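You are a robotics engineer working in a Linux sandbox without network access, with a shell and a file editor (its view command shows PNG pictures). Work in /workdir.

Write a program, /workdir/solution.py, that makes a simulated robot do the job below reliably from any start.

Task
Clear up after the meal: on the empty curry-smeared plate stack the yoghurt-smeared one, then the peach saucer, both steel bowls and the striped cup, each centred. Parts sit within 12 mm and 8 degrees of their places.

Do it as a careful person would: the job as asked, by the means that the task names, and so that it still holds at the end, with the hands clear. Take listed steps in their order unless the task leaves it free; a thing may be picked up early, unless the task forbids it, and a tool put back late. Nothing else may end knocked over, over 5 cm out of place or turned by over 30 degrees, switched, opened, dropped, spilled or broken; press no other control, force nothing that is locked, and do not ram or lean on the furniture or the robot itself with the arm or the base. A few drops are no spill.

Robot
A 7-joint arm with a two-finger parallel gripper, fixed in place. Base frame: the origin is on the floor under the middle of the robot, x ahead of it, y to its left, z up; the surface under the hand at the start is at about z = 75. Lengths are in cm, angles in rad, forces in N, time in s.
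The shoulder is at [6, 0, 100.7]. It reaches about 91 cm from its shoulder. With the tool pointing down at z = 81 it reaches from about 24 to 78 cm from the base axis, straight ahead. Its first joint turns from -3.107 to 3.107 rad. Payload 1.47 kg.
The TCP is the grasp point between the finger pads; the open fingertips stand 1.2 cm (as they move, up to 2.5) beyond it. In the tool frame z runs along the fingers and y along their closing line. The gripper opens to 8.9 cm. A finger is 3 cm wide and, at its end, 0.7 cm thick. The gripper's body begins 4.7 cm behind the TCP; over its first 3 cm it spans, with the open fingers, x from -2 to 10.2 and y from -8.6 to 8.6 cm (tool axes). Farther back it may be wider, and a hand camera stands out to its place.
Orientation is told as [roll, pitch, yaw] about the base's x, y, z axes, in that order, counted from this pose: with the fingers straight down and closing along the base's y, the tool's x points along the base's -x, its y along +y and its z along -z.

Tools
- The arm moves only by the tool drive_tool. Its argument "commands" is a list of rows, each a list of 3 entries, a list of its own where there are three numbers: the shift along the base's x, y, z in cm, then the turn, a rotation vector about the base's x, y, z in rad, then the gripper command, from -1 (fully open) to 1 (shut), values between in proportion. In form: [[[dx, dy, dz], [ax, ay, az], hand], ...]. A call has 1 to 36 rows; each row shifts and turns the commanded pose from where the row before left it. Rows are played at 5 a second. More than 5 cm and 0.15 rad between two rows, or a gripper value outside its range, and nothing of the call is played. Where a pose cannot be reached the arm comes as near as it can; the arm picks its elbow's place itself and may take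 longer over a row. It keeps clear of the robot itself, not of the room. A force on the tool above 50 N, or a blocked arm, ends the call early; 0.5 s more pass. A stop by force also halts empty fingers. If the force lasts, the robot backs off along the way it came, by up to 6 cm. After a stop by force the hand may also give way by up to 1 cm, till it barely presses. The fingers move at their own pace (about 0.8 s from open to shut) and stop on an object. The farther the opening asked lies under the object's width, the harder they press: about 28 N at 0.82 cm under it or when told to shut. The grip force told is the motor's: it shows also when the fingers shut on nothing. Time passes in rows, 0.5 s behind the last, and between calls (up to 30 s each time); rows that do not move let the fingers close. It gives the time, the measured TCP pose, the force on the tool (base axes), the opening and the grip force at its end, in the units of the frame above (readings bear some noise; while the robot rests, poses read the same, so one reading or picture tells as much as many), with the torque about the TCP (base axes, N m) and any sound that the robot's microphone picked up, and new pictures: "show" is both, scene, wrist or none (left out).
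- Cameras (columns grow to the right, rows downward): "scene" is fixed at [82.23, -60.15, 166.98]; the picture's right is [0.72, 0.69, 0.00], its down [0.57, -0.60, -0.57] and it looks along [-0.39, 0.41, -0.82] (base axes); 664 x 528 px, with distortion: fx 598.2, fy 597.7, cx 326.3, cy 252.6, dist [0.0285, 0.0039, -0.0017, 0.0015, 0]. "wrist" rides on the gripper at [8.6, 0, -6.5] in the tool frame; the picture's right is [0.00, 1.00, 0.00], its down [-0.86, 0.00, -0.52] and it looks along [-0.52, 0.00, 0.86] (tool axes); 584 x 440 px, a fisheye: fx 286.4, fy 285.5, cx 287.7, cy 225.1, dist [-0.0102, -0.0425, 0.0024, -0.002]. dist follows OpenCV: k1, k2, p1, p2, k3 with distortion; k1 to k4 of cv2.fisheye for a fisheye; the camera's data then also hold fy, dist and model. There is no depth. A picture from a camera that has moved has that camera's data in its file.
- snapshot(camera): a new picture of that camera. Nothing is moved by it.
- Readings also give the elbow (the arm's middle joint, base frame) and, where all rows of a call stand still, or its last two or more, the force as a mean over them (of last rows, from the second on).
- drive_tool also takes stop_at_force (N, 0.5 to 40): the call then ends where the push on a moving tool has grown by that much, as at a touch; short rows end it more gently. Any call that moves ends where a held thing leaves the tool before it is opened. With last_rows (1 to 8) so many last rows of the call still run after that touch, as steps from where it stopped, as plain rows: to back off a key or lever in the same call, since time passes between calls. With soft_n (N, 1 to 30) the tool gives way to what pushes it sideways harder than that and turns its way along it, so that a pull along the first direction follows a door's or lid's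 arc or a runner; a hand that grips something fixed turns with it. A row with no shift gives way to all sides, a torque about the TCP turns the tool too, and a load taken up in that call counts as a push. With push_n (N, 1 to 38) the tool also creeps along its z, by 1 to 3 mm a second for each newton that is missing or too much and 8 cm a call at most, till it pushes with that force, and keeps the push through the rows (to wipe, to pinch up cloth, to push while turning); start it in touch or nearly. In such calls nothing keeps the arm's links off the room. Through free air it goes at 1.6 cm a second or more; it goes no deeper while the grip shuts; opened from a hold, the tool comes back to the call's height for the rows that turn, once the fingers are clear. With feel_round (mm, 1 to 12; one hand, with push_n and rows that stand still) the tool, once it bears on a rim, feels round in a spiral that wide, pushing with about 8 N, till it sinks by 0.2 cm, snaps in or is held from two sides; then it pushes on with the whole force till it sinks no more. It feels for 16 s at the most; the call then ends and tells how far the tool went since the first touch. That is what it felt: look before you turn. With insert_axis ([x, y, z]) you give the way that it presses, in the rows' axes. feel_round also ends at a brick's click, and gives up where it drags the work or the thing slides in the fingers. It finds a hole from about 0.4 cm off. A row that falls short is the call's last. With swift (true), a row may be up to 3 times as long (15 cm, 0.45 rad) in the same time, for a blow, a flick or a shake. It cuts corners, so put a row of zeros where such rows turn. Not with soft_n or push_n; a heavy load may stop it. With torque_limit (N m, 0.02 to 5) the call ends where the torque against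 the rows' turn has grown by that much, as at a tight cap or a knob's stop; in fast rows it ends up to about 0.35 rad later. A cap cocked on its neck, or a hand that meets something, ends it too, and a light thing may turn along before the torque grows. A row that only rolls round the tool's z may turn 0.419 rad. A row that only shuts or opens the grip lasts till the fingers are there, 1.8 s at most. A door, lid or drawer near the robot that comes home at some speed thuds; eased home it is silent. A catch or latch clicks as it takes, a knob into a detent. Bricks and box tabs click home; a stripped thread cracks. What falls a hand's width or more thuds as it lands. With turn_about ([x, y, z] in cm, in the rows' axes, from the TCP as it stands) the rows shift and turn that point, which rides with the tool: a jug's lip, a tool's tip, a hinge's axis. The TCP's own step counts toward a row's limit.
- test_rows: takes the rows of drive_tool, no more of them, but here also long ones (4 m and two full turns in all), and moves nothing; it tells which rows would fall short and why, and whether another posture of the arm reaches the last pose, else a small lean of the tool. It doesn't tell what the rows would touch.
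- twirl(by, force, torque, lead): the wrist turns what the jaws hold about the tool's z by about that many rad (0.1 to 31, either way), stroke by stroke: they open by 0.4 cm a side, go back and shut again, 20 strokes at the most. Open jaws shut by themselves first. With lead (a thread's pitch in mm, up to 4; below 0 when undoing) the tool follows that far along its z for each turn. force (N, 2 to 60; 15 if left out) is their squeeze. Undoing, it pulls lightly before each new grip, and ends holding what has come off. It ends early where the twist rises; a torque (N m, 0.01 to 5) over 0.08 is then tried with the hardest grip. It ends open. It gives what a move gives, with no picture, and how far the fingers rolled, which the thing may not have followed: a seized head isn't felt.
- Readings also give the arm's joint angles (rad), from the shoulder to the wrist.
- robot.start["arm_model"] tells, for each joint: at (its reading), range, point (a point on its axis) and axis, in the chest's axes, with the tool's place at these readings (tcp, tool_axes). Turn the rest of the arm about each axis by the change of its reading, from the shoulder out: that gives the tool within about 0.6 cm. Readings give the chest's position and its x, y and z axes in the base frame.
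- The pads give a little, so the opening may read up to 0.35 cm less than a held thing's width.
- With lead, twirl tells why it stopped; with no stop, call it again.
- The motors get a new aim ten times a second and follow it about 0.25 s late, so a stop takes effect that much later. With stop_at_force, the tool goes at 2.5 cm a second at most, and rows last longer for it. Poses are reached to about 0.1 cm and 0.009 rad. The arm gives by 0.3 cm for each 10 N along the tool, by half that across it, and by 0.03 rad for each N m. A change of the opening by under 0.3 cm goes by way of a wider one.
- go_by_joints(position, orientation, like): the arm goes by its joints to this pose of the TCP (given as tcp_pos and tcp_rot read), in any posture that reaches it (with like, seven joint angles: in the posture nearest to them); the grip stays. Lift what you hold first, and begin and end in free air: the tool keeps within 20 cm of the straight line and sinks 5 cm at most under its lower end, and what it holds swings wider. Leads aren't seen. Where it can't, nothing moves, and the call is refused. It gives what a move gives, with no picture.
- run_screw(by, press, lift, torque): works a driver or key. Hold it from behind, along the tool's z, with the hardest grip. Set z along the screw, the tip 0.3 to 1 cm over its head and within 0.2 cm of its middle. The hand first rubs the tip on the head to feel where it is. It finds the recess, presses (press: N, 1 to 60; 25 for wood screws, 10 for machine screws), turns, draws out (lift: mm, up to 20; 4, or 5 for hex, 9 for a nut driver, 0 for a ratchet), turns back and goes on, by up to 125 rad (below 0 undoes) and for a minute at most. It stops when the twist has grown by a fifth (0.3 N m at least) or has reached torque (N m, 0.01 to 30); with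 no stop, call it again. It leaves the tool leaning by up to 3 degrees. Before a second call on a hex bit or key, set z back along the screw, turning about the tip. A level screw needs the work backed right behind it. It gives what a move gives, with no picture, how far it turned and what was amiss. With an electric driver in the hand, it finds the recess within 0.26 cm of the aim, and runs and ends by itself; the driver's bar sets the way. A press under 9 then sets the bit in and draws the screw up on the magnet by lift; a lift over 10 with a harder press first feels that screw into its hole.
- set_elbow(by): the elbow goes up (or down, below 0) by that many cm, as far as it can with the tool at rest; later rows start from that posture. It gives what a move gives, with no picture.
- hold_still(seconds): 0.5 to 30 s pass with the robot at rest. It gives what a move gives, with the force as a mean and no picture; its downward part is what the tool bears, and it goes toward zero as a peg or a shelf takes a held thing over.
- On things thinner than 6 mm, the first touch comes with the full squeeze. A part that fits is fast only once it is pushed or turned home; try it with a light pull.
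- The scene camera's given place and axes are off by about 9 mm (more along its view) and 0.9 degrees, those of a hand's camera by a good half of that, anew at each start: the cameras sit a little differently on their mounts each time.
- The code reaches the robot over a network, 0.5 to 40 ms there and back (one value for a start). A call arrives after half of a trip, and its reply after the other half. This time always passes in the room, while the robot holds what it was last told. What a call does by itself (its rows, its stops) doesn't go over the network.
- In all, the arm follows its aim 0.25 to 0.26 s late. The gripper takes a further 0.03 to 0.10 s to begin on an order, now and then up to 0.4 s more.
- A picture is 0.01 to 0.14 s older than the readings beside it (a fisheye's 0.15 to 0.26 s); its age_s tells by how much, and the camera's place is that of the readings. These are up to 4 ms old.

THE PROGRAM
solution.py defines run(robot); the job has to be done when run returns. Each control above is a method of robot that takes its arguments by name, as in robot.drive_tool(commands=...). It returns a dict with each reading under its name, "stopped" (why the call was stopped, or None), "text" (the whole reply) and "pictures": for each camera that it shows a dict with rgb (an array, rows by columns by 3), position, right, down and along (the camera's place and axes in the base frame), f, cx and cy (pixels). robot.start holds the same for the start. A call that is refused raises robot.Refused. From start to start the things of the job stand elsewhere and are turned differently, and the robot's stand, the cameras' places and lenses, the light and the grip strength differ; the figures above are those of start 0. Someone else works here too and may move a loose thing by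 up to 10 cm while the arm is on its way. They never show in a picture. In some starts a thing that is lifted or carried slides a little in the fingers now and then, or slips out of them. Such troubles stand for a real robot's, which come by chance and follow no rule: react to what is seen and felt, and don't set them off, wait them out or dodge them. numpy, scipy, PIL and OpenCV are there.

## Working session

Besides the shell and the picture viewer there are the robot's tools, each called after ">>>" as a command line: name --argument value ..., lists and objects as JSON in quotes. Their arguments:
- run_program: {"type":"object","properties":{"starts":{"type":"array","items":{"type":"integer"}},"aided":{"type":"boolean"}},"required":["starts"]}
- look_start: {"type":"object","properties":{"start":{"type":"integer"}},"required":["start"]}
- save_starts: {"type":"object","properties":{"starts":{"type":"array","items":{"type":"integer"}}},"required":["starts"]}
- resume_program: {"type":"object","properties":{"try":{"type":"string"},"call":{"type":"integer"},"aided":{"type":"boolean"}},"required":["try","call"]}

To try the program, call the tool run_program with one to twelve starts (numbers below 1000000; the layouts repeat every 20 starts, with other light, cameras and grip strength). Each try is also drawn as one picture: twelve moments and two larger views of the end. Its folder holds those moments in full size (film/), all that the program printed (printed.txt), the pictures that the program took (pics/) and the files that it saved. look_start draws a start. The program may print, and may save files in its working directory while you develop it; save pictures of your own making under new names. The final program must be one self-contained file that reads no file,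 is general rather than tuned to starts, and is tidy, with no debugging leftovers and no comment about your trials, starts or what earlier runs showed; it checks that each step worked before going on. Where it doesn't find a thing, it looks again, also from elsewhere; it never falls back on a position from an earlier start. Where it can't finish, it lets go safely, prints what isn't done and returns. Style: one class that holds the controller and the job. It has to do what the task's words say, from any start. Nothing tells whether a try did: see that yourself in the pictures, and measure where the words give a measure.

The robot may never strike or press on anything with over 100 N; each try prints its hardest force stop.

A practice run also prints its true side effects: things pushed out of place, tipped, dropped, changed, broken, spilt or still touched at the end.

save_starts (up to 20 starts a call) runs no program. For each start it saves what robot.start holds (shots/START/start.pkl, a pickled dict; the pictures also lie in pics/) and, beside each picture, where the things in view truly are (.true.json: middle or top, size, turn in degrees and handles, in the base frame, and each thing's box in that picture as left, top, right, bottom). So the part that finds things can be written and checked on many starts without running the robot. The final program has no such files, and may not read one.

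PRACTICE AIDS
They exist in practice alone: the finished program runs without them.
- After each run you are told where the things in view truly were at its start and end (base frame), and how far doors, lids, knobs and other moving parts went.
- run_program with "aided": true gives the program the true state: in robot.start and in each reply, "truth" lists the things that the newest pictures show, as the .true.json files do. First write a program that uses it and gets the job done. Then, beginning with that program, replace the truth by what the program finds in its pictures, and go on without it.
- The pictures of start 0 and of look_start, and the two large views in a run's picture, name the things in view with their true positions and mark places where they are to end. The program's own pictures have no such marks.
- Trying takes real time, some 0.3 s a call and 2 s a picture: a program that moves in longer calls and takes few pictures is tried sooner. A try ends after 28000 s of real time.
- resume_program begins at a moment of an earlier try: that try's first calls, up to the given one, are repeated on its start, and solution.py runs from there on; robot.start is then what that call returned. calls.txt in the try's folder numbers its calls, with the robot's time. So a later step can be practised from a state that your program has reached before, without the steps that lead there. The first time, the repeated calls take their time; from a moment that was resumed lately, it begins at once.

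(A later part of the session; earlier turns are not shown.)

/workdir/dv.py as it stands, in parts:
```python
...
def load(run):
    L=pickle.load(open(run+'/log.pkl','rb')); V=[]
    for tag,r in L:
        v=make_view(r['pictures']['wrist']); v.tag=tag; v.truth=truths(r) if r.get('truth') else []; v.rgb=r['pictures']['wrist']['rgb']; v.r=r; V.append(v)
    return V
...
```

```bash
cd /workdir && cat src/d_find.py
```

```text
    # ------------------------------------------------------------ finding things

    def look(self):
        view = make_view(self.robot.snapshot(camera="wrist")["pictures"]["wrist"])
        view.eye, view.axes = mounted(view.given, self.mount)
        return view

    def look_at(self, target, distance=24.0, slant=rad(28)):
        """Two pictures of a place, from different sides."""
        views = []
        for _ in range(2):
            self.travel(*self.viewpoint(target, distance, slant, views))
            views.append(self.look())
        self.views += views
        self.review(views)
        return views

    def others(self, thing):
        """What may hide a thing: all but itself and the dishes that belong under it."""
        return [other for other in self.things if other is not thing and other.rank >= thing.rank]

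    def measure(self, views, kind, centre, normal, ways, others=()):
        """A fitted rim, with its quality (0 to 1) by edge and colour; a near hand may shade it."""
        rim = fit_rim(views, kind, centre, normal, ways, others)
        tone = inner_tone(views, kind, rim, (0.7, 0.8, 0.9), others) - self.white
        if np.linalg.norm(views[0].eye - centre) < 22:
            tone[0] += np.clip(kind.tone[0] - tone[0], 0, 0.6)
        rim.quality = rim.score * likeness(tone, np.array(kind.tone)) * min(1.0, rim.seen / 0.3)
        return rim

    def sightings(self, views, kind, around, reach, others=()):
        """Groups of rims of a kind that the views show in one place each, the surest first."""
        groups = []
        for view in views:
            middle = view.eye * LEVEL + (TABLE + kind.height) * UP if around is None else around
            span = min(reach, 1.1 * (view.eye[2] - middle[2]) + apart(view.eye, middle))
            for centre in rim_candidates(view, kind, middle, span):
                rim = self.measure([view], kind, centre, UP, freedom(0.4, 0.6), others)
                rim.view, rim.weight = view, rim.quality ** 2 * rim.seen
                if rim.quality > 0.3:
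                    near = [group for group in groups if apart(group[0].centre, rim.centre) < 2.5]
                    if not near:
                        groups.append([rim])
                    elif near[0][-1].view is not view:
                        near[0].append(rim)
        return sorted(groups, key=lambda group: -sum(rim.weight for rim in group))

    def note_landmark(self, thing, view, rim):
        """Keep a clear sighting of a dish that stands on the table, to tell the camera's mount."""
        if thing.kind.name in DISH_NAMES and rim.quality > 0.45 and rim.seen > 0.7:
            if not thing.landmark:
                self.landmarks.append((TABLE + thing.kind.height, thing.landmark))
            thing.landmark.append((view.given, view.axes @ (rim.centre - view.eye)))

    def calibrate(self, views):
        """Find the camera's mount at which all sightings of each landmark agree."""
        def misfit(mount):
            errors = [mount / [0.6, 0.6, 0.9, 0.008, 0.008, 0.008]]
            for height, sightings in self.landmarks:
                poses = [mounted(given, mount) for given, _ in sightings]
                rays = np.array([local @ axes for (_, local), (_, axes) in zip(sightings, poses)])
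                seen = np.array([eye for eye, _ in poses]) + rays - height * UP
                size = np.linalg.norm(rays, axis=1)[:, None, None]
                weight = np.eye(3) - 0.7 * rays[:, :, None] * rays[:, None] / size ** 2
                weight /= 0.03 + 0.003 * size
                target = (weight @ seen[:, :, None]).ravel()
                design = weight[:, :, :2].reshape(-1, 2)
                errors.append(target - design @ np.linalg.lstsq(design, target, rcond=None)[0])
            return np.concatenate(errors)

        self.mount = least_squares(misfit, self.mount, loss="soft_l1", x_scale="jac").x
        for view in views:
            view.eye, view.axes = mounted(view.given, self.mount)

    def sweep(self, middle, radius, span):
        """Pictures from high over the table, on an arc round the robot."""
        side = -1 if self.joints()[6] > 0 else 1
        bearings = middle + side * (np.arange(-span, span + 0.01, 0.4) - 0.1)
        if abs(bearings[0] - self.joints()[0]) > abs(bearings[-1] - self.joints()[0]):
            bearings = bearings[::-1]
        first = len(self.views)
        for bearing in bearings:
            eye = self.shoulder * LEVEL + radius * heading(bearing) + (TABLE + 50) * UP
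            try:
                self.travel(*camera_pose(eye, eye - UP, bearing + side * np.pi / 2))
            except RuntimeError:
                continue
            self.views.append(self.look())
        return self.views[first:]

    def take_stock(self, views):
        """List what the views show on the table; gives the names of the kinds that are missing."""
        tones = np.vstack([view.colour[::4, ::4].reshape(-1, 3) for view in views])
        low, high = np.nanpercentile(tones[:, 0], [70, 95])
        self.white = np.median(tones[(tones[:, 0] > low) & (tones[:, 0] < high)], 0)
        self.things, self.landmarks, missing = [], [], []
        for kind, count in WANTED + [(BREAD_BOWL, 1)]:
            for group in self.sightings(views, kind, None, 55):
                weights = [rim.weight for rim in group]
                centre = np.average([rim.centre for rim in group], 0, weights)
                thing = self.new_thing(kind, centre)
                if sum(weights) < 0.25 or any(apart(centre, other.centre) < max(kind.radius, other.kind.radius)
                                              for other in self.things):
                    continue
                floor = inner_tone([rim.view for rim in group], kind, thing, (0.15, 0.3, 0.45))
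                if kind is PLATE and not np.hypot(*(floor - self.white)[1:]) < 0.12:
                    self.things.append(self.new_thing(FULL_PLATE, centre))
                elif count:
                    count -= 1
                    self.things.append(thing)
                    for rim in group:
                        self.note_landmark(thing, rim.view, rim)
            if count and kind is not BREAD_BOWL:
                missing.append(kind.name)
        self.calibrate(views)
        return missing

    @staticmethod
    def new_thing(kind, centre):
        return Record(name=kind.name, kind=kind, centre=np.r_[centre[:2], TABLE + kind.height],
                      normal=UP, handles=HEADINGS, rank=np.inf, landmark=[], since=0,
                      origin=None, in_hand=None, failed=[])

    def refine_stock(self):
        """Place all that stands on the table more exactly, with its handles."""
        for thing in self.things:
            if thing.kind.line:
                thing.centre = self.measure(self.views[thing.since:], thing.kind, thing.centre, UP,
                                            freedom(0.5), self.others(thing)).centre
        for thing in self.things:
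            if thing.kind.handle:
                self.find_handle(thing)

    def find_handle(self, thing):
        """Keep every direction in which the handle may well point."""
        angles = np.arange(120) * rad(3)
        evidence = sum(handle_evidence(view, thing, self.others(thing), angles)
                       for view in self.views[thing.since:])
        evidence = gaussian_filter1d(evidence, 0.7, mode="wrap")
        peaks = (evidence >= np.roll(evidence, 1)) & (evidence >= np.roll(evidence, -1))
        likely = angles[peaks & (evidence > 0.7 * evidence.max())]
        thing.handles = likely if evidence.max() > 0.1 else HEADINGS

    def find_holder(self, views):
        """Mark where the bright pink toothpick holder lies."""
        middle = np.mean([thing.centre for thing in self.things], 0) * LEVEL + (TABLE + 1.5) * UP
        points = level_grid(middle, 60, 0.5)
        votes = np.zeros(points.shape[:2])
        for view in views:
            tones = colours_at(view, project(view, points)) - self.white
            pink = (tones[..., 1] > 0.45) & (tones[..., 2] < -0.1)
            votes += np.where(np.isnan(tones[..., 0]), 0, np.where(pink, 1, -0.5))
        left = points[cv2.erode((votes > 0.7).astype(np.uint8), np.ones((3, 3))) > 0]
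        while len(left):
            end = left[np.linalg.norm(left - left.mean(0), axis=1).argmax()]
            centre = left[np.linalg.norm(left - end, axis=1) < 1.8].mean(0)
            self.things.append(self.new_thing(PINK_PATCH, centre))
            left = left[np.linalg.norm(left - centre, axis=1) > 1.8]

    def find(self, thing, views, ways, reach=14.0):
        """The rim of a thing, at its last place or within reach of it; None if the views don't show it."""
        kind, others = thing.kind, self.others(thing)
        twins = [other.centre for other in self.things if other.kind is kind and other is not thing]

        def fit(centre, normal):
            rim = self.measure(views, kind, centre, normal, ways, others)
            if any(np.linalg.norm((rim.centre - twin) / [2, 2, 0.3]) < 1 for twin in twins):
                rim.quality = 0.0
            return rim

        best = fit(thing.centre, thing.normal)
        if best.quality < 0.55:
            found = [fit(group[0].centre, UP) for group in self.sightings(views, kind, thing.centre, reach, others)]
            best = max([best, *found], key=lambda rim: rim.quality)
        return best if best.quality > 0.4 else None

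    def relocate(self, thing, centre, normal=UP, since=None):
        """Note a thing's place; if it has moved, the views before since no longer show it."""
        if apart(centre, thing.centre) > 1.2:
            thing.landmark, thing.handles = [], HEADINGS
            thing.since = len(self.views) if since is None else since
        thing.centre, thing.normal = centre, normal

    def review(self, views):
        """Let new pictures improve the camera's mount, and follow dishes that were moved on the table."""
        for thing in self.things:
            kind = thing.kind
            if kind.name not in DISH_NAMES or abs(thing.centre[2] - kind.height - TABLE) > 0.01:
                continue
            rims = [self.measure([view], kind, thing.centre, UP, freedom(0.5, 0.5), self.others(thing))
                    for view in views]
            for view, rim in zip(views, rims):
                if apart(rim.centre, thing.centre) < 1.2:
                    self.note_landmark(thing, view, rim)
            plain = [view for view, rim in zip(views, rims) if rim.seen > 0.7]
            if plain and max(rim.quality for rim in rims) < 0.3:
                rim = self.find(thing, plain, freedom(0.5))
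                if rim and rim.quality > 0.6:
                    self.relocate(thing, rim.centre * LEVEL + thing.centre * UP)
        self.calibrate(self.views + views)

    def locate(self, dish):
        """Find a dish wherever it now is, looking from farther off and at last over the whole table."""
        for distance, reach in ((24, 14), (32, 22), (None, 70), (24, 14)):
            first = len(self.views)
            if distance:
                views = self.look_at(dish.centre, distance)
            else:
                views = self.sweep(self.bearing(), 42, 1.4)
            rim = self.find(dish, views, freedom(0.6, 0.5, rad(4)), reach)
            if rim is None:
                continue
            far = apart(rim.centre, dish.centre) > 14
            self.relocate(dish, rim.centre, rim.normal, first)
            if abs(rim.centre[2] - dish.kind.height - TABLE) < 0.3 and tilt_of(rim.normal) < rad(6):
                level = rim.centre * LEVEL + (TABLE + dish.kind.height) * UP
                dish.centre, dish.normal = fit_rim(views, dish.kind, level, UP, freedom(0.3),
                                                   self.others(dish)).centre, UP
            if distance and not far:
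                return views
        raise RuntimeError(f"the {dish.name} isn't to be seen")

    def find_stack(self, dish, views, noise=0.0):
        """Follow the stack under a dish by its upper plate; tells whether the views show it."""
        plate = self.dishes[min(dish.rank - 1, 1)]
        rim = self.find(plate, views, freedom(0.5, 0.1))
        if rim and apart(rim.centre, plate.centre) > noise:
            shift = (rim.centre - plate.centre) * LEVEL
            for under in self.dishes[:dish.rank]:
                self.relocate(under, under.centre + shift, under.normal)
        return rim is not None
```

```bash
cd /workdir && cat src/e_job.py src/dev.py
```

```text
    # ------------------------------------------------------------ handling a dish

    def holding(self, dish):
        low, high = dish.kind.held
        return low < self.reading["finger_gap"] < high and self.reading["finger_force"] > 5

    def still_there(self, dish, noise):
        """Look from where the hand is; tells whether the dish stands about where it was thought to."""
        view, before = self.look(), dish.centre
        rim = self.find(dish, [view], freedom(0.5, 0.1))
        if rim and apart(rim.centre, before) > noise:
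            self.relocate(dish, rim.centre * LEVEL + before * UP, dish.normal)
        return rim is not None and apart(dish.centre, before) < 1.2

    def pick_up(self, dish):
        """Take the dish and lift it, looking at it again at each stage; tells whether it was still there."""
        kind = dish.kind
        for _ in range(3):
            if kind.handle:
                self.find_handle(dish)
                if abs(np.sin(dish.handles - dish.handles[0])).max() > 0.3:
                    self.look_at(dish.centre, slant=rad(40))
        dish.origin = dish.centre - kind.height * dish.normal
        angle, side = self.choose_grip(dish)
        offset, axes = (upright_to(dish.normal) @ spin(angle) @ part for part in grip_in_dish(kind, side))
        back = offset - APPROACH * axes[:, 2]
        self.set_opening(kind.gap)
        self.travel(dish.centre + back + HOVER * UP, axes)
        for step, noise in ((back, 0.0), (offset, 0.6)):
            if not self.still_there(dish, noise):
                raise RuntimeError(f"the {dish.name} has been moved")
            place = dish.centre + step
            self.drive([(place, axes, kind.gap)], pace=0.5, stop_at_force=3)
            if np.linalg.norm(self.pose()[0] - place) > 0.45:
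                dish.failed.append(angle)
                raise RuntimeError(f"the hand met something on its way to the {dish.name}")
        if not self.still_there(dish, 1.2):
            raise RuntimeError(f"the {dish.name} has been moved")
        dish.landmark = []
        if kind.tip is None:
            self.set_opening(2 * kind.radius - 0.9)
            self.shift(2.5 * UP, pace=0.8, rest=2)
        else:
            self.set_opening(0.0)
            sag = turn(kind.sag * np.cross(UP, heading(angle))) @ upright_to(dish.normal).T
            self.drive([(place + 0.8 * UP, axes, 0.0), (place + 2.3 * UP, sag @ axes, 0.0)], pace=0.6, rest=2)
        if not self.holding(dish):
            dish.failed.append(angle)
            raise RuntimeError(f"the fingers missed the {dish.name}")
        dish.gripped = dish.in_hand = hanging(kind, side)

    def level_grip(self, dish, view):
        """Measure the dish in the hand; gives the tool's pose, counted from its levelled rim."""
        if not self.holding(dish):
            raise RuntimeError(f"the {dish.name} slipped out")
        place, axes = self.pose()
        best = Record(score=0.3, centre=place + axes @ dish.in_hand[0], normal=axes @ dish.in_hand[1])
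        for (middle, normal), play in ((dish.gripped, 1), (dish.in_hand, 1), (dish.in_hand, 3)):
            centre = place + axes @ middle
            rim = fit_rim([view], dish.kind, centre, axes @ normal, play * play_in_hand(place, axes, centre))
            if rim.score > best.score + 0.06:
                best = rim
        dish.centre, dish.normal = best.centre, best.normal
        dish.in_hand = axes.T @ (best.centre - place), axes.T @ best.normal
        level = upright_to(dish.normal).T
        return level @ (place - dish.centre), level @ axes

    def carry(self, dish, grip, seat):
        """Carry the held dish a stretch of the best way to seat."""
        grid = self.carry_map(dish, grip, seat)
        grid.cost[grid.starts[0]] = 1.0
        total, way = cheapest_way(grid, np.where(HEADINGS == 0, 0, np.inf), self.set_down_costs(dish, grip, seat))
        if not np.isfinite(total):
            raise RuntimeError(f"there is no way to carry the {dish.name}")
        if grid.room[way[0]] < 1 and len(way) > 1:  # no room to rise on the spot
            way = way[1:]
        way = way if len(way) < 14 else way[:10]
        self.drive([(grid.places[n], grid.axes[n], self.opening) for n in way], pace=1.2, rest=1)

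    def deliver(self, dish, spot=None):
        """Bring the held dish to the stack or to spot, centre it there, lower it by touch and let go."""
        kind, corrections = dish.kind, 0
        for _ in range(16):
            view = self.look()
            grip = self.level_grip(dish, view)
            if spot is None and apart(dish.centre, self.seat(dish)) < 3:
                if not self.find_stack(dish, [view], noise=0.6):
                    raise RuntimeError("the stack isn't to be seen")
            seat = self.seat(dish) if spot is None else spot
            if apart(dish.centre, seat) >= 3:
                self.review([view])
                self.carry(dish, grip, seat)
                continue
            place, axes = set_down_pose(kind, grip, seat)
            here, tool = self.aim = self.pose()
            askew = Rotation.from_matrix(axes @ tool.T).magnitude()
            if corrections == 3 or apart(place, here) < 0.3 and askew < rad(2.5):
                break
            corrections += 1
            self.drive([(np.r_[place[:2], max(here[2], place[2] + 2.8)], axes, self.opening)], pace=1.0, rest=2)
        else:
            raise RuntimeError(f"the {dish.name} doesn't get to its place")
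        self.drive([(np.r_[place[:2], here[2]], axes, self.opening)])
        touched = self.drive([(place - 0.8 * UP, axes, self.opening)], pace=0.3, stop_at_force=kind.press)
        if spot is None and not (touched and self.pose()[0][2] < place[2] + 2.2):
            raise RuntimeError(f"the {dish.name} didn't meet the stack at its height")
        self.let_go(dish)
        self.relocate(dish, seat + kind.height * UP)

    def let_go(self, dish):
        """Open, and draw the outer finger from under the rim while it turns steep, so it drags nothing."""
        place, axes = self.aim = self.pose()
        middle, dish.in_hand = dish.in_hand[0], None
        if dish.kind.release is None:
            self.set_opening(OPEN)
            self.shift(7 * UP, pace=1.0)
            return
        out = unit(-(axes @ middle) * LEVEL)
        side = np.sign(axes[:, 1] @ (out - UP))

        def outer_tip(gap):
            return np.array([0, side * gap / 2, fingertip_reach(gap)])

        self.opening = self.reading["finger_gap"]
        tip, steps = place + axes @ outer_tip(self.opening), []
        for outward, rise, lean, gap in dish.kind.release:
            tip = tip + outward * out + rise * UP
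            axes = turn(lean * np.cross(UP, out)) @ axes
            steps.append((tip - axes @ outer_tip(gap), axes, gap))
        self.drive(steps[:1], pace=0.3, rest=2)
        self.drive(steps[1:-1], pace=0.5)
        self.drive(steps[-1:])

    def nudge(self, dish):
        """Press on the floor of a dish that sits askew in the stack, and draw it to the middle."""
        floor = dish.centre - (dish.kind.height - DISH_FLOOR) * dish.normal
        shift = (self.seat(dish) - floor) * LEVEL
        place = floor + fingertip_reach(0.3) * UP
        places, tools = np.tile(place, (len(HEADINGS), 1)), spin(HEADINGS) @ TOOL_DOWN
        costs = self.pose_costs([(places, tools, 0.3), (places + HOVER * UP, tools, 0.3)],
                                self.posts(without=self.dishes[:dish.rank + 1]))
        axes = tools[(costs - 3 * tools[:, :, 0] @ self.pose()[1][:, 0]).argmin()]
        self.set_opening(0.3)
        self.travel(place + HOVER * UP, axes)
        self.drive([(place + 1.2 * UP, axes, 0.3)], pace=0.5, stop_at_force=3)
        if not self.drive([(place - 1.0 * UP, axes, 0.3)], pace=0.2, stop_at_force=3):
            raise RuntimeError(f"the fingers didn't meet the {dish.name}")
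        self.shift(shift, pace=0.15, rest=4, push_n=6)
        self.aim = self.pose()
        self.shift(HOVER * UP, pace=1.0)

    def clear_hand(self, dish):
        """After a trouble: put back what the hand holds, and draw the hand away."""
        place, axes = self.aim = self.pose()
        if dish.in_hand is not None and self.holding(dish):
            try:
                self.shift(1.5 * UP, pace=1.0, rest=1)
                self.deliver(dish, dish.origin)
                return
            except RuntimeError:
                self.aim = self.pose()
                if dish.in_hand is not None and self.holding(dish):
                    self.shift(-12 * UP, pace=0.4, stop_at_force=2)
        place, axes = self.aim = self.pose()
        if dish.in_hand is not None:
            under = (place + axes @ dish.in_hand[0]) * LEVEL + TABLE * UP
            if apart(under, self.seat(dish)) < PLATE.radius:
                under[2] = self.seat(dish)[2]
            self.relocate(dish, under + dish.kind.height * UP)
            dish.in_hand = None
        self.set_opening(max(self.opening, dish.kind.gap))
        if place[2] < TABLE + 12:
            self.shift(-2.5 * axes[:, 2], pace=0.5, stop_at_force=8)
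            self.shift(HOVER * UP, pace=0.5, stop_at_force=8)

    # ------------------------------------------------------------ the job

    def bearing(self):
        """The direction from the shoulder to the spot of the table that the fixed camera looks at."""
        scene = self.robot.start["pictures"]["scene"]
        eye, along = np.array(scene["position"]), np.array(scene["along"])
        middle = eye + along * (TABLE - eye[2]) / along[2] - self.shoulder
        return np.arctan2(middle[1], middle[0])

    def survey(self):
        """Find the dishes and what stands round them, and put the dishes in the stack's order."""
        self.shift(max(0.0, TABLE + 37 - self.aim[0][2]) * UP, pace=4)
        self.set_opening(0.4)
        for radius, span in ((42, 1.2), (54, 1.4), (32, 1.8)):
            self.sweep(self.bearing(), radius, span)
            missing = self.take_stock(self.views) if self.views else DISH_NAMES
            if not missing:
                break
        if set(missing) & set(DISH_NAMES):
            raise RuntimeError(f"not found: {', '.join(missing)}")
        self.refine_stock()
        self.floor = TABLE
        plates, saucer, bowls, cup = ([thing for thing in self.things if thing.kind is kind]
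                                      for kind in (PLATE, SAUCER, BOWL, CUP))
        plates = self.tell_plates(plates)
        bowls.sort(key=lambda bowl: apart(bowl.centre, plates[0].centre))
        self.dishes = plates + saucer + bowls + cup
        for rank, (dish, name) in enumerate(zip(self.dishes, ORDER)):
            dish.rank, dish.name = rank, name
        self.find_holder(self.views)
        self.outline = ConvexHull([thing.centre[:2] for thing in self.things]).equations

    def tell_plates(self, plates):
        """The two empty plates: the curry plate, then the one with the creamy smear of yoghurt."""
        for target in ((plates[0].centre + plates[1].centre) / 2, plates[0].centre, plates[1].centre):
            self.look_at(target, 30, rad(25))
            self.refine_stock()
            cream = []
            for plate in plates:
                smears = np.array([smear(view, plate, self.others(plate)) for view in self.views[plate.since:]])
                cream.append(np.nanmedian(smears) if np.isfinite(smears).any() else np.nan)
            if np.max(cream) > 1.7 * np.min(cream) + 0.002:
                break
        if not np.max(cream) > 1.2 * np.min(cream):
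            raise RuntimeError("the yoghurt plate can't be told from the curry plate")
        return [plates[n] for n in np.argsort(cream)]

    def misfit(self, dish):
        """How far a dish is from its place in the stack (cm), and how far it leans (degrees)."""
        off = dish.centre - dish.kind.height / 2 * (dish.normal + UP) - self.seat(dish)
        return float(np.linalg.norm(off)), float(np.degrees(tilt_of(dish.normal)))

    def inspect(self, dish):
        """Locate a dish and, if it is on the stack, the stack under it; gives its misfit."""
        views = self.locate(dish)
        if dish.rank > 1 and apart(dish.centre, self.seat(dish)) < PLATE.radius:
            self.find_stack(dish, views)
        elif dish.rank == 1 and self.misfit(dish)[0] < 2.5 and self.misfit(dish)[1] < 2.5:
            if abs(dish.centre[2] - PLATE.height - self.seat(dish)[2]) < 0.3:  # nested, so on one axis
                self.relocate(self.dishes[0], dish.centre * LEVEL + self.dishes[0].centre * UP)
        return self.misfit(dish)

    def stack(self, dish):
        """Get one dish onto the stack, and work on it till it is seen to sit centred and level."""
        mends = 0
        for _ in range(9):
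            try:
                off, lean = self.inspect(dish)
                if off < min(0.6 + 0.12 * mends, 0.95) and lean < min(4.2 + 0.8 * mends, 6.5):
                    return
                mends += off < 4
                if off < 4 and dish.kind.tip:
                    self.nudge(dish)
                else:
                    self.pick_up(dish)
                    self.deliver(dish)
            except RuntimeError as trouble:
                print(f"{dish.name}: {trouble}")
                self.clear_hand(dish)
                if "stack" in str(trouble):
                    self.find_stack(dish, self.look_at(self.seat(dish), 30))
        raise RuntimeError(f"the {dish.name} doesn't sit in its place")

    def run(self):
        done = 1
        try:
            self.survey()
            for dish in self.dishes[1:]:
                self.stack(dish)
                done += 1
            print("All dishes are stacked on the curry plate.")
        except RuntimeError as trouble:
            print(f"Stopped: {trouble}. Not stacked: {', '.join(ORDER[done:])}.")


def run(robot):
    DishStacker(robot).run()


import pickle, time, traceback
np.set_printoptions(precision=2,suppress=True,linewidth=200)
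TN={'first steel bowl':'steel bowl','second steel bowl':'steel bowl','bowl':'steel bowl','cup':'striped cup','saucer':'peach saucer'}
HALF={'plate':1.135,'saucer':.855,'bowl':1.34,'cup':3.51}
class Dev(DishStacker):
    def __init__(s,robot):
        super().__init__(robot); s.log=[]; s.out=open('log.txt','w'); s.tag='survey'; s.truth=robot.start.get('truth') or []
    def say(s,*a): print(*a,file=s.out,flush=True)
    def command(s,name,**k):
        t0=s.reading['time_s']
        try: r=super().command(name,**k)
        except RuntimeError as e: s.say('REFUSED',name,str(k)[:200],e); raise
        x=''
        if name=='go_by_joints': x=f"dq {abs(s.joints()-k['like']).max():.2f}"
        s.say('   .',name[:5],f"t {r['time_s']} dt {r['time_s']-t0:.1f}",s.pose()[0],r['finger_gap'],r['contact_force'],'q',s.joints(),x,(r['stopped'] or '')[:80],[v for k,v in r.items() if 'reach' in k] or '')
        return r
    def look(s):
        r=s.robot.snapshot(camera='wrist'); r['pose']=s.pose(); r['gap']=s.reading['finger_gap']; r['mount']=s.mount; r['white']=s.white
        r['belief']=[(t.name,t.kind.name,t.centre.copy(),t.normal.copy(),t.in_hand,t.handles) for t in s.things]
        s.log.append((s.tag,r)); s.truth=r.get('truth') or []
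        v=make_view(r['pictures']['wrist']); v.eye,v.axes=mounted(v.given,s.mount); return v
    def cmp(s,d):
        ts=[t for t in s.truth if t['name']==TN.get(d.name,d.name)]
        if not ts: return ''
        mid=d.centre-HALF[d.kind.name]*d.normal
        def c(t): return np.array(t['centre'])-(1.35*heading(rad(t['yaw'])) if d.kind is CUP else 0)
        t=min(ts,key=lambda t:np.linalg.norm(c(t)-mid))
        x=f" handle {np.degrees(d.handles)[:3]}/{t['yaw']}" if d.kind is CUP and d.in_hand is None else ''
        return f"err {mid-c(t)} tilt {np.degrees(tilt_of(d.normal)):.1f}/{t['tilt']}{x}"
    def find(s,t,views,ways,reach=14.):
        r=super().find(t,views,ways,reach)
        s.say('  find',len(s.log)-1,t.name,'NONE' if r is None else f'q{r.quality:.2f} s{r.score:.2f} seen{r.seen:.2f} d {r.centre-t.centre}'); return r
    def survey(s):
        super().survey(); s.say('mount',s.mount)
        for t in s.things: s.say('THING',t.name,t.centre,np.degrees(t.handles)[:4] if t.kind.handle else '')
    def inspect(s,d):
        s.tag='look '+d.name; r=super().inspect(d); s.say('INSPECT',d.name,d.centre,np.array(r),s.cmp(d),'| base',s.cmp(s.dishes[min(d.rank-1,1)])); return r
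    def still_there(s,d,noise):
        s.tag='hover '+d.name; r=super().still_there(d,noise); s.say('  HOVER',r,s.cmp(d)); return r
    def choose_grip(s,d):
        r=super().choose_grip(d); s.say('  GRIP',round(np.degrees(r[0])),r[1],np.degrees(d.handles)[:4] if d.kind.handle else ''); return r
    def deliver(s,d,spot=None):
        s.tag='hand '+d.name; return super().deliver(d,spot)
    def level_grip(s,d,v):
        r=super().level_grip(d,v); s.say('  HAND',len(s.log)-1,d.in_hand[0]-d.gripped[0],round(np.degrees(np.arccos(min(1,d.in_hand[1]@d.gripped[1]))),1),s.cmp(d)); return r
    def let_go(s,d):
        p,R=s.pose(); s.say('  LETGO',p+R@d.in_hand[0]-d.kind.height*UP-s.seat(d)); super().let_go(d)
    def nudge(s,d):
        s.say('NUDGE',d.name); super().nudge(d)
    def clear_hand(s,d):
        s.say('TROUBLE',d.name,traceback.format_exc()[-400:]); s.tag='trouble'; s.look(); super().clear_hand(d)
def run(robot):
    d=Dev(robot); t=time.time()
    try: d.run()
    except Exception: d.say(traceback.format_exc()); print('CRASH')
    finally: d.say('real',time.time()-t); pickle.dump(d.log,open('log.pkl','wb'))
```

```bash
cd /workdir && cat dv.py tp.py t17.py; ls runs shots | head -80
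```

```text
import pickle,glob,time,json,sys,warnings
exec(''.join(open(f'src/{n}.py').read() for n in ('a_head','b_see','c_arm','d_find','e_job')))
np.set_printoptions(precision=2,suppress=True,linewidth=200)
KIND={'curry plate':PLATE,'yoghurt plate':PLATE,'peach saucer':SAUCER,'steel bowl':BOWL,'striped cup':CUP}
HALF={'plate':1.135,'saucer':.855,'bowl':1.34,'cup':3.51}
def truths(r):
    out=[]
    for t in r['truth']:
        k=KIND.get(t['name']); c=np.array(t.get('centre',[0,0,0]),float); h=None
        if t['name']=='water jug':
            k=TEAL_JUG if t['size'][2]<23 else PINK_JUG; y=rad(t['yaw']); c=c+(0.9 if k is TEAL_JUG else 2.2)*heading(y); c[2]=75+k.height/2; h=y+np.pi
        if k is None: continue
        c[2]+=HALF.get(k.name,k.height/2)
        if k is CUP: h=rad(t['yaw']); c-=1.35*heading(h)
        out.append(Record(name=t['name'],kind=k,centre=c,normal=UP.copy(),tilt=t['tilt'],handle=h))
    return out
def load(run):
    L=pickle.load(open(run+'/log.pkl','rb')); V=[]
    for tag,r in L:
        v=make_view(r['pictures']['wrist']); v.tag=tag; v.truth=truths(r) if r.get('truth') else []; v.rgb=r['pictures']['wrist']['rgb']; v.r=r; V.append(v)
    return V
RUNS=sorted(glob.glob('runs/009_*'))
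def draw(v,fits,col=(0,255,0)):
    if not hasattr(v,'im'):
        v.im=v.rgb[:,:,::-1].copy(); v.im[np.isnan(v.colour[...,0])]//=2; v.im[np.isnan(v.colour[...,0]),0]+=50
        cv2.putText(v.im,v.tag,(3,14),0,.5,(0,255,255),1)
    for k,f in fits:
        for p in project(v,circle(f.centre,f.normal,k.line or k.radius,48)): cv2.circle(v.im,tuple(int(x*16) for x in p),12,col,-1,shift=4)
        if hasattr(f,'score'): cv2.putText(v.im,f'{k.name[:2]}{f.score:.2f}',tuple(int(x) for x in project(v,f.centre)-[22,0]),0,.42,col,1)
    return v.im
def mont(ims,cols):
    ims=list(ims)
    while len(ims)%cols: ims.append(0*ims[0])
    cv2.imwrite('v/s.png',np.vstack([np.hstack(ims[i:i+cols]) for i in range(0,len(ims),cols)]))
def setmount(V,m):
    for v in V: v.eye,v.axes=mounted(v.given,m)
def frame(V):
    S=[v for v in V if v.tag=='survey']
    cu=[t for v in S for t in v.truth if t.name=='curry plate'][0]; yo=[t for v in S for t in v.truth if t.name=='yoghurt plate'][0]
    ey=unit(cu.centre-yo.centre); ex=np.cross(ey,UP); return yo.centre*[1,1,0]-29.6*ex-19.5*ey,ex,ey
def alltruth(V):
    T=[]
    for v in V:
        if v.tag in('survey','plates'):
            for t in v.truth:
                if all(apart(t.centre,u.centre)>3 for u in T): T.append(t)
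    o,ex,ey=frame(V); T.append(Record(name='bread',kind=BREAD_BOWL,centre=o+67*ex-21.5*ey+79.3*UP,normal=UP,tilt=0,handle=None)); return T
def stacker():
    return DishStacker(Record(start=pickle.load(open('shots/0/start.pkl','rb'))))
from dv import *
def world(n):
    st=pickle.load(open(f'shots/{n}/start.pkl','rb')); d=DishStacker(Record(start=st))
    T=truths({'truth':[t for c in('scene','wrist') for t in json.load(open(f'shots/{n}/pics/000_{c}.true.json'))['things']]})
    U=[]
    for t in T:
        if all(apart(t.centre,u.centre)>3 for u in U): U.append(t)
    N={t.name:t for t in U}; ref={'curry plate':(29.6,38.3),'yoghurt plate':(29.6,19.5),'striped cup':(28.4,2.6)}
    a,b=[k for k in ref if k in N][:2]
    ang=np.arctan2(*(N[a].centre-N[b].centre)[1::-1])-np.arctan2(ref[a][1]-ref[b][1],ref[a][0]-ref[b][0]); ang=round(ang/rad(45))*rad(45)
    Rz=spin(ang); o=N[a].centre*LEVEL-Rz@[*ref[a],0]; W=lambda x,y:o+Rz@[x,y,0]
    def add(kind,c,h=None):
        t=d.new_thing(kind,c); d.things.append(t)
        if h is not None: t.handles=np.array([h])
        return t
    D=[add(PLATE,W(*ref['curry plate'])),add(PLATE,W(*ref['yoghurt plate'])),add(SAUCER,N['peach saucer'].centre if 'peach saucer' in N else W(45,51))]
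    B=[t.centre for t in U if t.kind is BOWL]
    for c in (W(28,-22),W(57,-3)):
        if len(B)<2 and all(apart(c,b)>15 for b in B): B.append(c)
    D+=[add(BOWL,c) for c in sorted(B,key=lambda c:apart(c,D[0].centre))]
    D.append(add(CUP,N['striped cup'].centre,N['striped cup'].handle) if 'striped cup' in N else add(CUP,W(28.4,2.6),1.))
    add(TEAL_JUG,W(46.8,29),ang+rad(208)); add(PINK_JUG,W(55.1,13),ang+rad(182)); add(BREAD_BOWL,W(67,-21.5)); add(FULL_PLATE,W(67,44.5)); add(PINK_PATCH,W(26,52)); add(PINK_PATCH,W(29,55))
    d.dishes=D
    for r,(t,nm) in enumerate(zip(D,ORDER)): t.rank,t.name=r,nm
    d.outline=ConvexHull([t.centre[:2] for t in d.things]).equations; d.floor=TABLE
    return d,o,Rz,ang
if __name__=='__main__':
  ims=[]
  for n in map(int,sys.argv[1:] or range(20)):
    d,o,Rz,ang=world(n); s=f'{n:2d} a{np.degrees(ang):4.0f}'; t0=time.time()
    im=np.full((460,380,3),255,np.uint8); P=lambda p:tuple(int(v) for v in ((Rz.T@(np.r_[p[:2],0]-o))[:2]*[4,-4]+[40,290]))
    for x,y,r,b,t in d.posts(): cv2.circle(im,P([x,y]),int(4*r),(0,0,0) if t>87 else (170,170,170),1)
    cv2.circle(im,P(d.shoulder),26,(0,0,0),2); cv2.putText(im,str(n),(5,20),0,.7,(0,0,0),2)
    for dish,col in zip(d.dishes[1:],[(200,0,0),(0,140,255),(0,160,0),(200,0,200),(0,0,255)]):
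        k=dish.kind; seat=d.seat(dish); dish.origin=dish.centre-k.height*UP
        try:
            a,side=d.choose_grip(dish)
            tool=spin(a)@turn([0,k.sag,0])@grip_in_dish(k,side)[1]; grip=(-tool@hanging(k,side)[0],tool)
            g=d.carry_map(dish,grip,seat); tot,way=cheapest_way(g,np.where(HEADINGS==0,0,np.inf),d.set_down_costs(dish,grip,seat))
            c=g.places[way]+g.axes[way]@hanging(k,side)[0]
            pl,ax=(spin(a)@p for p in grip_in_dish(k,side)); j,sp=d.postures((dish.centre+pl)[None],ax[None]); pr=d.clearance(j,d.posts([dish]),k.gap,60)[0]
            s+=f' | pick{pr:4.1f} room{g.room[way[0]]:4.1f}/{g.room[way[1:]].min():4.1f}/{g.room[way[-1]]:4.1f} lift{(c[:,2]-75-k.height).max():4.1f} n{len(way):2d}'
            for q,p in zip(c,g.places[way]): cv2.line(im,P(q),P(p),col,1); cv2.circle(im,P(q),2,col,-1)
        except RuntimeError as e: s+=f' | {e}'
        dish.centre=seat+k.height*UP
    print(s,round(time.time()-t0)); ims.append(im)
  mont(ims,5)
from dv import *
K={k.name:k for k in (PLATE,SAUCER,BOWL,CUP,FULL_PLATE,BREAD_BOWL,TEAL_JUG,PINK_JUG,PINK_PATCH)}
def state(v):
    d=stacker(); d.mount,d.white=v.r['mount'],v.r['white']; setmount([v],d.mount)
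    for n,k,c,nn,ih,h in v.r['belief']:
        t=d.new_thing(K[k],c); t.name,t.centre,t.normal,t.in_hand,t.handles=n,c,nn,ih,h; t.rank=ORDER.index(n) if n in ORDER else np.inf; d.things.append(t)
        if ih is not None: p,R=v.r['pose']; t.centre,t.normal=p+R@ih[0],R@ih[1]
    d.dishes=sorted([t for t in d.things if t.rank<9],key=lambda t:t.rank); return d
if __name__=='__main__':
  ims=[]
  for run,ids in(('runs/010_start2',(14,36,38)),('runs/010_start5',(70,85,99))):
    V=load(run)
    for i in ids:
        v=V[i]; d=state(v); t=d.dishes[1]; f=d.measure([v],PLATE,t.centre,t.normal,freedom(.5,.1),d.others(t))
        print(i,f.score,f.seen,f.quality,inner_tone([v],PLATE,f,(.7,.8,.9),d.others(t))-d.white,np.linalg.norm(v.eye-t.centre))
        ims.append(draw(v,[(PLATE,f)]+[(x.kind,x) for x in d.dishes[3:]]))
  mont(ims,3)
runs:
002_start10
003_start10
004_start10
005_start10
006_start10
007_start10
007_start5
008_start0
008_start16
008_start5
008_start7
009_start0
009_start12
009_start16
009_start3
009_start5
009_start9
010_start2
010_start5

shots:
0
1
10
11
12
13
14
15
16
17
18
19
2
3
4
5
6
7
8
9
```

```bash
cd /workdir && grep -v '^  File\|^    \|^Trace\|^$' runs/010_start2/log.txt | sed -n '95,175p' | cut -c1-230; python3 -c "
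import pickle
s=pickle.load(open('shots/2/start.pkl','rb'))
print(s['arm_model']); print([k for k in s])
"
```

```text
   . drive t 121.5 dt 0.9 [22.68 36.5  82.48] 0.44 [0.1, -0.2, -1.5] q [ 1.44  0.04  0.04  2.65 -1.54  0.84  0.97]   
   . drive t 124.1 dt 2.6 [22.71 36.44 79.99] 0.44 [0.9, -1.0, -2.0] q [ 1.43  0.13  0.04  2.63 -1.61  0.84  1.07]  stopped in row 11: the force on the tool changed by as much as was asked; the co 
  LETGO [0.24 0.   0.76]
   . drive t 125.7 dt 1.6 [22.98 36.57 80.68] 1.81 [-1.1, -0.4, -1.0] q [ 1.43  0.1   0.04  2.63 -1.59  0.83  1.04]   
   . drive t 128.2 dt 2.5 [21.93 36.18 83.18] 3.04 [0.0, 0.4, -0.1] q [ 1.32 -0.08 -0.03  2.65 -1.12  0.54  0.43]   
   . drive t 129.3 dt 1.1 [21.88 36.21 87.17] 3.04 [0.6, 0.3, 0.7] q [ 1.34 -0.21 -0.02  2.66 -0.95  0.62  0.26]   
   . go_by t 130.9 dt 1.6 [20.9  37.03 91.05] 3.04 [-0.7, -0.2, -0.2] q [ 1.37 -0.27  0.05  2.6  -0.87  0.78  0.9 ] dq 0.05  
   . go_by t 133.4 dt 2.5 [26.79 35.28 93.01] 3.04 [-0.6, 1.2, -0.3] q [ 1.07 -0.3   0.02  2.53 -0.2   0.69  2.27] dq 0.02  
  find 28 peach saucer q0.87 s0.87 seen0.98 d [-0.26 -0.07  0.15]
  find 28 yoghurt plate q0.62 s0.69 seen0.90 d [ 0.05 -0.04  0.04]
INSPECT peach saucer [29.35 38.2  78.18] [0.34 0.45] err [-0.05 -0.1   0.03] tilt 0.4/1 | base err [-0.05 -0.05 -0.08] tilt 1.1/1
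   . go_by t 134.7 dt 1.3 [26.77 35.28 98.01] 3.04 [-0.4, 0.4, 0.4] q [ 1.07 -0.37  0.02  2.44 -0.17  0.85  2.23] dq 0.03  
   . go_by t 136.8 dt 2.1 [ 43.37  21.98 107.2 ] 3.04 [0.5, 1.1, 0.3] q [ 0.58 -0.28  0.02  2.08 -0.14  1.2   1.65] dq 0.02  
   . go_by t 138.4 dt 1.6 [ 49.05   1.42 116.14] 3.04 [-1.0, 1.0, -0.8] q [ 0.11 -0.19 -0.01  1.71 -0.12  1.54  1.06] dq 0.01  
   . go_by t 140.0 dt 1.6 [60.12 -6.69 92.78] 3.04 [0.5, -0.6, -0.6] q [-0.17  0.16 -0.01  2.02  0.24  0.78  0.71] dq 0.01  
   . go_by t 142.7 dt 2.7 [65.41 -5.33 93.21] 3.04 [0.4, -0.4, 0.5] q [-0.17  0.48  0.04  1.5   0.15  1.19 -0.22] dq 0.04  
   . go_by t 144.5 dt 1.8 [67.08 -4.81 92.79] 3.04 [-0.7, 0.0, -0.1] q [-0.12  0.8   0.01  0.97  0.09  1.62 -1.17] dq 0.01  
  find 30 first steel bowl q0.84 s0.87 seen1.00 d [-0.09 -0.09 -0.02]
INSPECT first steel bowl [62.93 -3.88 77.84] [53.69  0.  ] err [-0.17 -0.08  0.  ] tilt 0.0/0 | base err [-0.05 -0.05 -0.08] tilt 1.1/1
  GRIP 225 1 
   . drive t 148.1 dt 3.6 [67.05 -4.8  92.78] 2.03 [-0.4, -0.8, 1.2] q [-0.12  0.8   0.01  0.97  0.09  1.62 -1.17]   
   . go_by t 149.6 dt 1.5 [65.53 -3.7  91.48] 2.03 [0.4, -1.2, -0.9] q [-0.2   0.49 -0.01  1.57  0.47  1.15 -0.67] dq 0.02  
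   . go_by t 151.7 dt 2.1 [58.17 -8.63 88.26] 2.03 [0.2, -1.2, -0.8] q [-0.28  0.18 -0.02  2.17  0.84  0.69 -0.16] dq 0.02  
  find 31 first steel bowl q0.80 s0.91 seen1.00 d [ 0. -0. -0.]
  HOVER True err [-0.17 -0.08  0.  ] tilt 0.0/0
   . drive t 155.3 dt 3.6 [58.24 -8.6  81.2 ] 2.03 [0.3, 0.2, 0.5] q [-0.3   0.34  0.02  2.17  1.    0.58 -0.34]   
  find 32 first steel bowl q0.86 s0.86 seen0.85 d [-0.02  0.04  0.  ]
  HOVER True err [-0.17 -0.08  0.  ] tilt 0.0/0
   . drive t 157.4 dt 2.1 [59.63 -7.21 78.38] 2.03 [-0.3, 0.0, 0.6] q [-0.28  0.43  0.05  2.13  1.06  0.52 -0.38]   
  find 33 first steel bowl q0.87 s0.87 seen0.86 d [-0.05 -0.01  0.  ]
  HOVER True err [-0.17 -0.08  0.  ] tilt 0.0/0
   . drive t 159.2 dt 1.8 [59.62 -7.22 78.36] 0.59 [-0.7, 0.7, -0.4] q [-0.28  0.43  0.05  2.13  1.06  0.52 -0.38]   
   . drive t 161.2 dt 2.0 [59.56 -7.3  80.56] 0.59 [0.0, 0.2, -0.4] q [-0.25  0.37  0.02  2.14  0.96  0.54 -0.27]   
  HAND 34 [-0.28  0.14  0.15] 1.0 err [-0.03  0.36 -0.08] tilt 1.0/1
   . drive t 168.2 dt 7.0 [41.15 -3.22 81.73] 0.59 [-1.2, -0.3, -1.2] q [-0.33  0.02 -0.01  2.52  0.65  0.88 -0.83]   
  HAND 35 [-0.31  0.16  0.07] 0.6 err [-0.34  0.2  -0.13] tilt 0.6/1
   . drive t 176.1 dt 7.9 [31.38 -0.99 86.66] 0.59 [0.0, 0.4, -0.7] q [-0.06 -0.24  0.25  2.59 -0.24  1.22 -2.05]   
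  HAND 36 [-0.13  0.07  0.09] 0.8 err [-0.15 -0.25 -0.05] tilt 0.5/1
  find 36 second steel bowl q0.57 s0.57 seen0.71 d [-0.62 13.68  0.4 ]
   . drive t 183.7 dt 7.6 [24.66 23.36 81.7 ] 0.59 [-0.5, -0.1, -0.2] q [ 0.35  0.07  0.71  2.44 -0.31  1.12 -1.87]   
  HAND 37 [-0.09  0.09  0.09] 0.7 err [ 0.05 -0.22 -0.04] tilt 0.6/1
   . drive t 190.2 dt 6.5 [29.4  43.3  83.24] 0.59 [-0.1, 0.1, -0.7] q [ 0.7   0.72  0.63  1.55 -0.52  1.55 -1.68]   
  HAND 38 [-0.14  0.09  0.04] 1.1 err [ 0.14 -0.19 -0.01] tilt 0.9/1
  find 38 yoghurt plate NONE
TROUBLE first steel bowl ent call last):
RuntimeError: the stack isn't to be seen
   . drive t 191.5 dt 1.3 [29.4  43.39 84.74] 0.59 [-1.7, 0.0, -1.3] q [ 0.69  0.7   0.63  1.53 -0.51  1.58 -1.69]   
  HAND 40 [-0.06  0.13  0.04] 1.0 err [ 0.06 -0.17 -0.02] tilt 0.9/1
   . drive t 199.2 dt 7.7 [25.32 38.41 83.25] 0.59 [-0.7, 0.2, 0.0] q [ 0.35  0.1   0.58  2.42  0.73  0.7  -0.45]   
  HAND 41 [-0.29  0.1   0.13] 1.0 err [-0.43 -0.   -0.06] tilt 1.5/1
   . drive t 207.1 dt 7.9 [26.28 23.73 83.12] 0.59 [-0.1, 0.8, -0.5] q [ 1.05 -0.37  0.12  2.98  1.68 -0.04 -0.01]   
  HAND 42 [-0.33  0.1   0.24] 1.4 err [-0.18  0.4  -0.15] tilt 0.4/2
   . drive t 215.6 dt 8.5 [38.33  0.78 83.58] 0.59 [0.6, 0.0, 0.0] q [ 1.71 -1.46 -1.41  2.29  2.09 -1.2  -2.33]   
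  HAND 43 [-0.27  0.22  0.  ] 0.5 err [-0.29  0.03 -0.08] tilt 1.9/2
   . drive t 223.9 dt 8.3 [59.62 -7.39 80.96] 0.59 [0.3, -0.2, 0.4] q [ 2.03 -1.41 -1.58  1.63  1.89 -1.05 -1.88]   
  HAND 44 [-0.31  0.18  0.2 ] 2.0 err [-0.08  0.41 -0.15] tilt 2.1/1
   . drive t 224.8 dt 0.9 [59.66 -7.66 80.92] 0.59 [-0.6, 0.5, -0.8] q [ 2.04 -1.39 -1.59  1.64  1.87 -1.06 -1.87]   
   . drive t 227.4 dt 2.6 [59.63 -7.57 78.54] 0.59 [-0.2, 0.0, -0.2] q [ 2.04 -1.42 -1.63  1.65  1.84 -1.02 -1.86]  stopped in row 10: the force on the tool changed by as much as was asked; the co 
  LETGO [ 33.26 -42.08  -1.82]
   . drive t 228.9 dt 1.5 [60.11 -7.14 79.  ] 1.99 [-0.1, 0.5, 0.0] q [ 2.06 -1.41 -1.62  1.63  1.84 -1.03 -1.86]   
   . drive t 230.9 dt 2.0 [59.39 -7.94 81.48] 2.62 [-0.5, 0.5, 0.2] q [ 2.17 -1.33 -1.64  1.53  1.87 -1.2  -1.84]   
   . drive t 232.0 dt 1.1 [59.36 -8.02 85.43] 2.62 [-0.4, -0.2, -0.2] q [ 2.18 -1.29 -1.58  1.49  1.91 -1.26 -1.85]   
   . go_by t 234.2 dt 2.2 [ 57.64  12.86 141.04] 2.62 [0.3, 0.0, -0.5] q [ 1.63 -0.85 -0.8   2.02  0.87 -0.23 -1.6 ] dq 0.07  
   . go_by t 236.2 dt 2.0 [23.87 35.34 96.87] 2.62 [-0.1, 0.0, 0.6] q [ 1.13 -0.43 -0.02  2.54 -0.04  0.78 -1.48] dq 0.02  
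   . go_by t 238.8 dt 2.6 [28.76 40.28 98.3 ] 2.62 [-0.3, 0.0, 0.1] q [ 1.02 -0.05  0.07  2.05 -0.08  1.12 -0.2 ] dq 0.08  
   . go_by t 240.9 dt 2.1 [33.25 43.64 96.91] 2.62 [0.3, 0.0, 0.9] q [ 1.05  0.34  0.02  1.57 -0.13  1.46  1.1 ] dq 0.02  
  find 46 yoghurt plate q0.68 s0.73 seen0.93 d [-0.04  0.    0.08]
   . go_by t 242.6 dt 1.7 [ 45.26  31.07 110.76] 2.62 [-0.1, 0.5, 0.1] q [ 0.78  0.11 -0.1   1.51 -0.02  1.54  0.7 ] dq 0.11  
   . go_by t 244.6 dt 2.0 [ 48.44  14.9  123.69] 2.62 [0.0, -0.1, 0.4] q [ 0.31 -0.13 -0.01  1.45  0.06  1.63  0.32] dq 0.01  
   . go_by t 245.7 dt 1.1 [ 59.98   7.26 109.91] 2.62 [0.0, -0.7, 0.8] q [0.11 0.19 0.02 1.45 0.02 1.45 0.13] dq 0.02  
   . go_by t 247.5 dt 1.8 [65.18 -3.82 93.16] 2.62 [0.4, 0.3, -0.9] q [-0.06  0.5   0.    1.45 -0.    1.25 -0.06] dq 0.00  
   . go_by t 251.8 dt 4.3 [63.9  -7.92 92.73] 2.62 [-0.2, -0.2, -0.1] q [-0.19  0.57 -0.03  1.36  0.21  1.4   2.34] dq 0.03  
  find 48 first steel bowl q0.86 s0.87 seen1.00 d [ 0.09 -0.39  0.06]
INSPECT first steel bowl [63.02 -4.27 77.84] [54.07  0.  ] err [-0.08 -0.07  0.  ] tilt 0.0/0 | base err [-0.08 -0.05 -0.08] tilt 1.1/1
  GRIP 225 1 
   . drive t 255.8 dt 4.0 [63.9  -7.91 92.74] 1.98 [1.0, -0.6, 0.1] q [-0.19  0.57 -0.03  1.36  0.21  1.4   2.34]   
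   . go_by t 259.4 dt 3.6 [58.33 -9.02 88.3 ] 1.98 [-0.1, 0.0, -0.6] q [-0.36  0.19  0.06  2.17  0.82  0.68 -0.14] dq 0.06  
  find 49 first steel bowl q0.79 s0.90 seen1.00 d [-0.01 -0.03  0.04]
  HOVER True err [-0.09 -0.1   0.  ] tilt 0.0/0
   . drive t 263.0 dt 3.6 [58.23 -8.99 81.31] 1.98 [-0.3, 0.5, 0.2] q [-0.32  0.34  0.03  2.17  0.99  0.58 -0.34]   
  find 50 first steel bowl q0.86 s0.86 seen0.85 d [-0.05  0.02  0.06]
{'at': [1.05016, -0.58207, -0.50091, 2.31012, -0.27314, 1.36293, -2.46249], 'range': [[-3.05433, 3.05433], [-2.02458, 2.05949], [-3.05433, 3.05433], [-0.05236, 3.15905], [-3.05433, 3.05433], [-1.65806, 3.10669], [-3.05433, 3.05433]], 'point': [[6.0, 0.0, 0.0], [6.0, 0.0, 0.0], [-2.01, -13.97, 24.48], [2.09, -11.89, 27.01], [30.68, 8.5, 27.23], [30.68, 8.5, 27.23], [36.59, 13.27, 17.53]], 'axis': [[0.0, 0.0, 1.0], [-0.8675, 0.4975, 0.0], [-0.2735, -0.4769, 0.8354], [-0.5614, 0.7843, 0.264], [0.7614, 0.6145, -0.2066], [-0.628, 0.7782, 0.0], [-0.0001, -0.0001, -1.0]], 'slides': [False, False, False, False, False, False, False], 'tcp': [36.59, 13.27, 2.55], 'tool_axes': [[-1.0, 0.0001, 0.0001], [0.0001, 1.0, -0.0001], [-0.0001, -0.0001, -1.0]]}
['stopped', 'text', 'time_s', 'tcp_pos', 'tcp_rot', 'contact_force', 'wrist_torque', 'finger_gap', 'finger_force', 'joint angles', 'elbow', 'chest position', 'chest axes', 'pictures', 'arm_model']
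```

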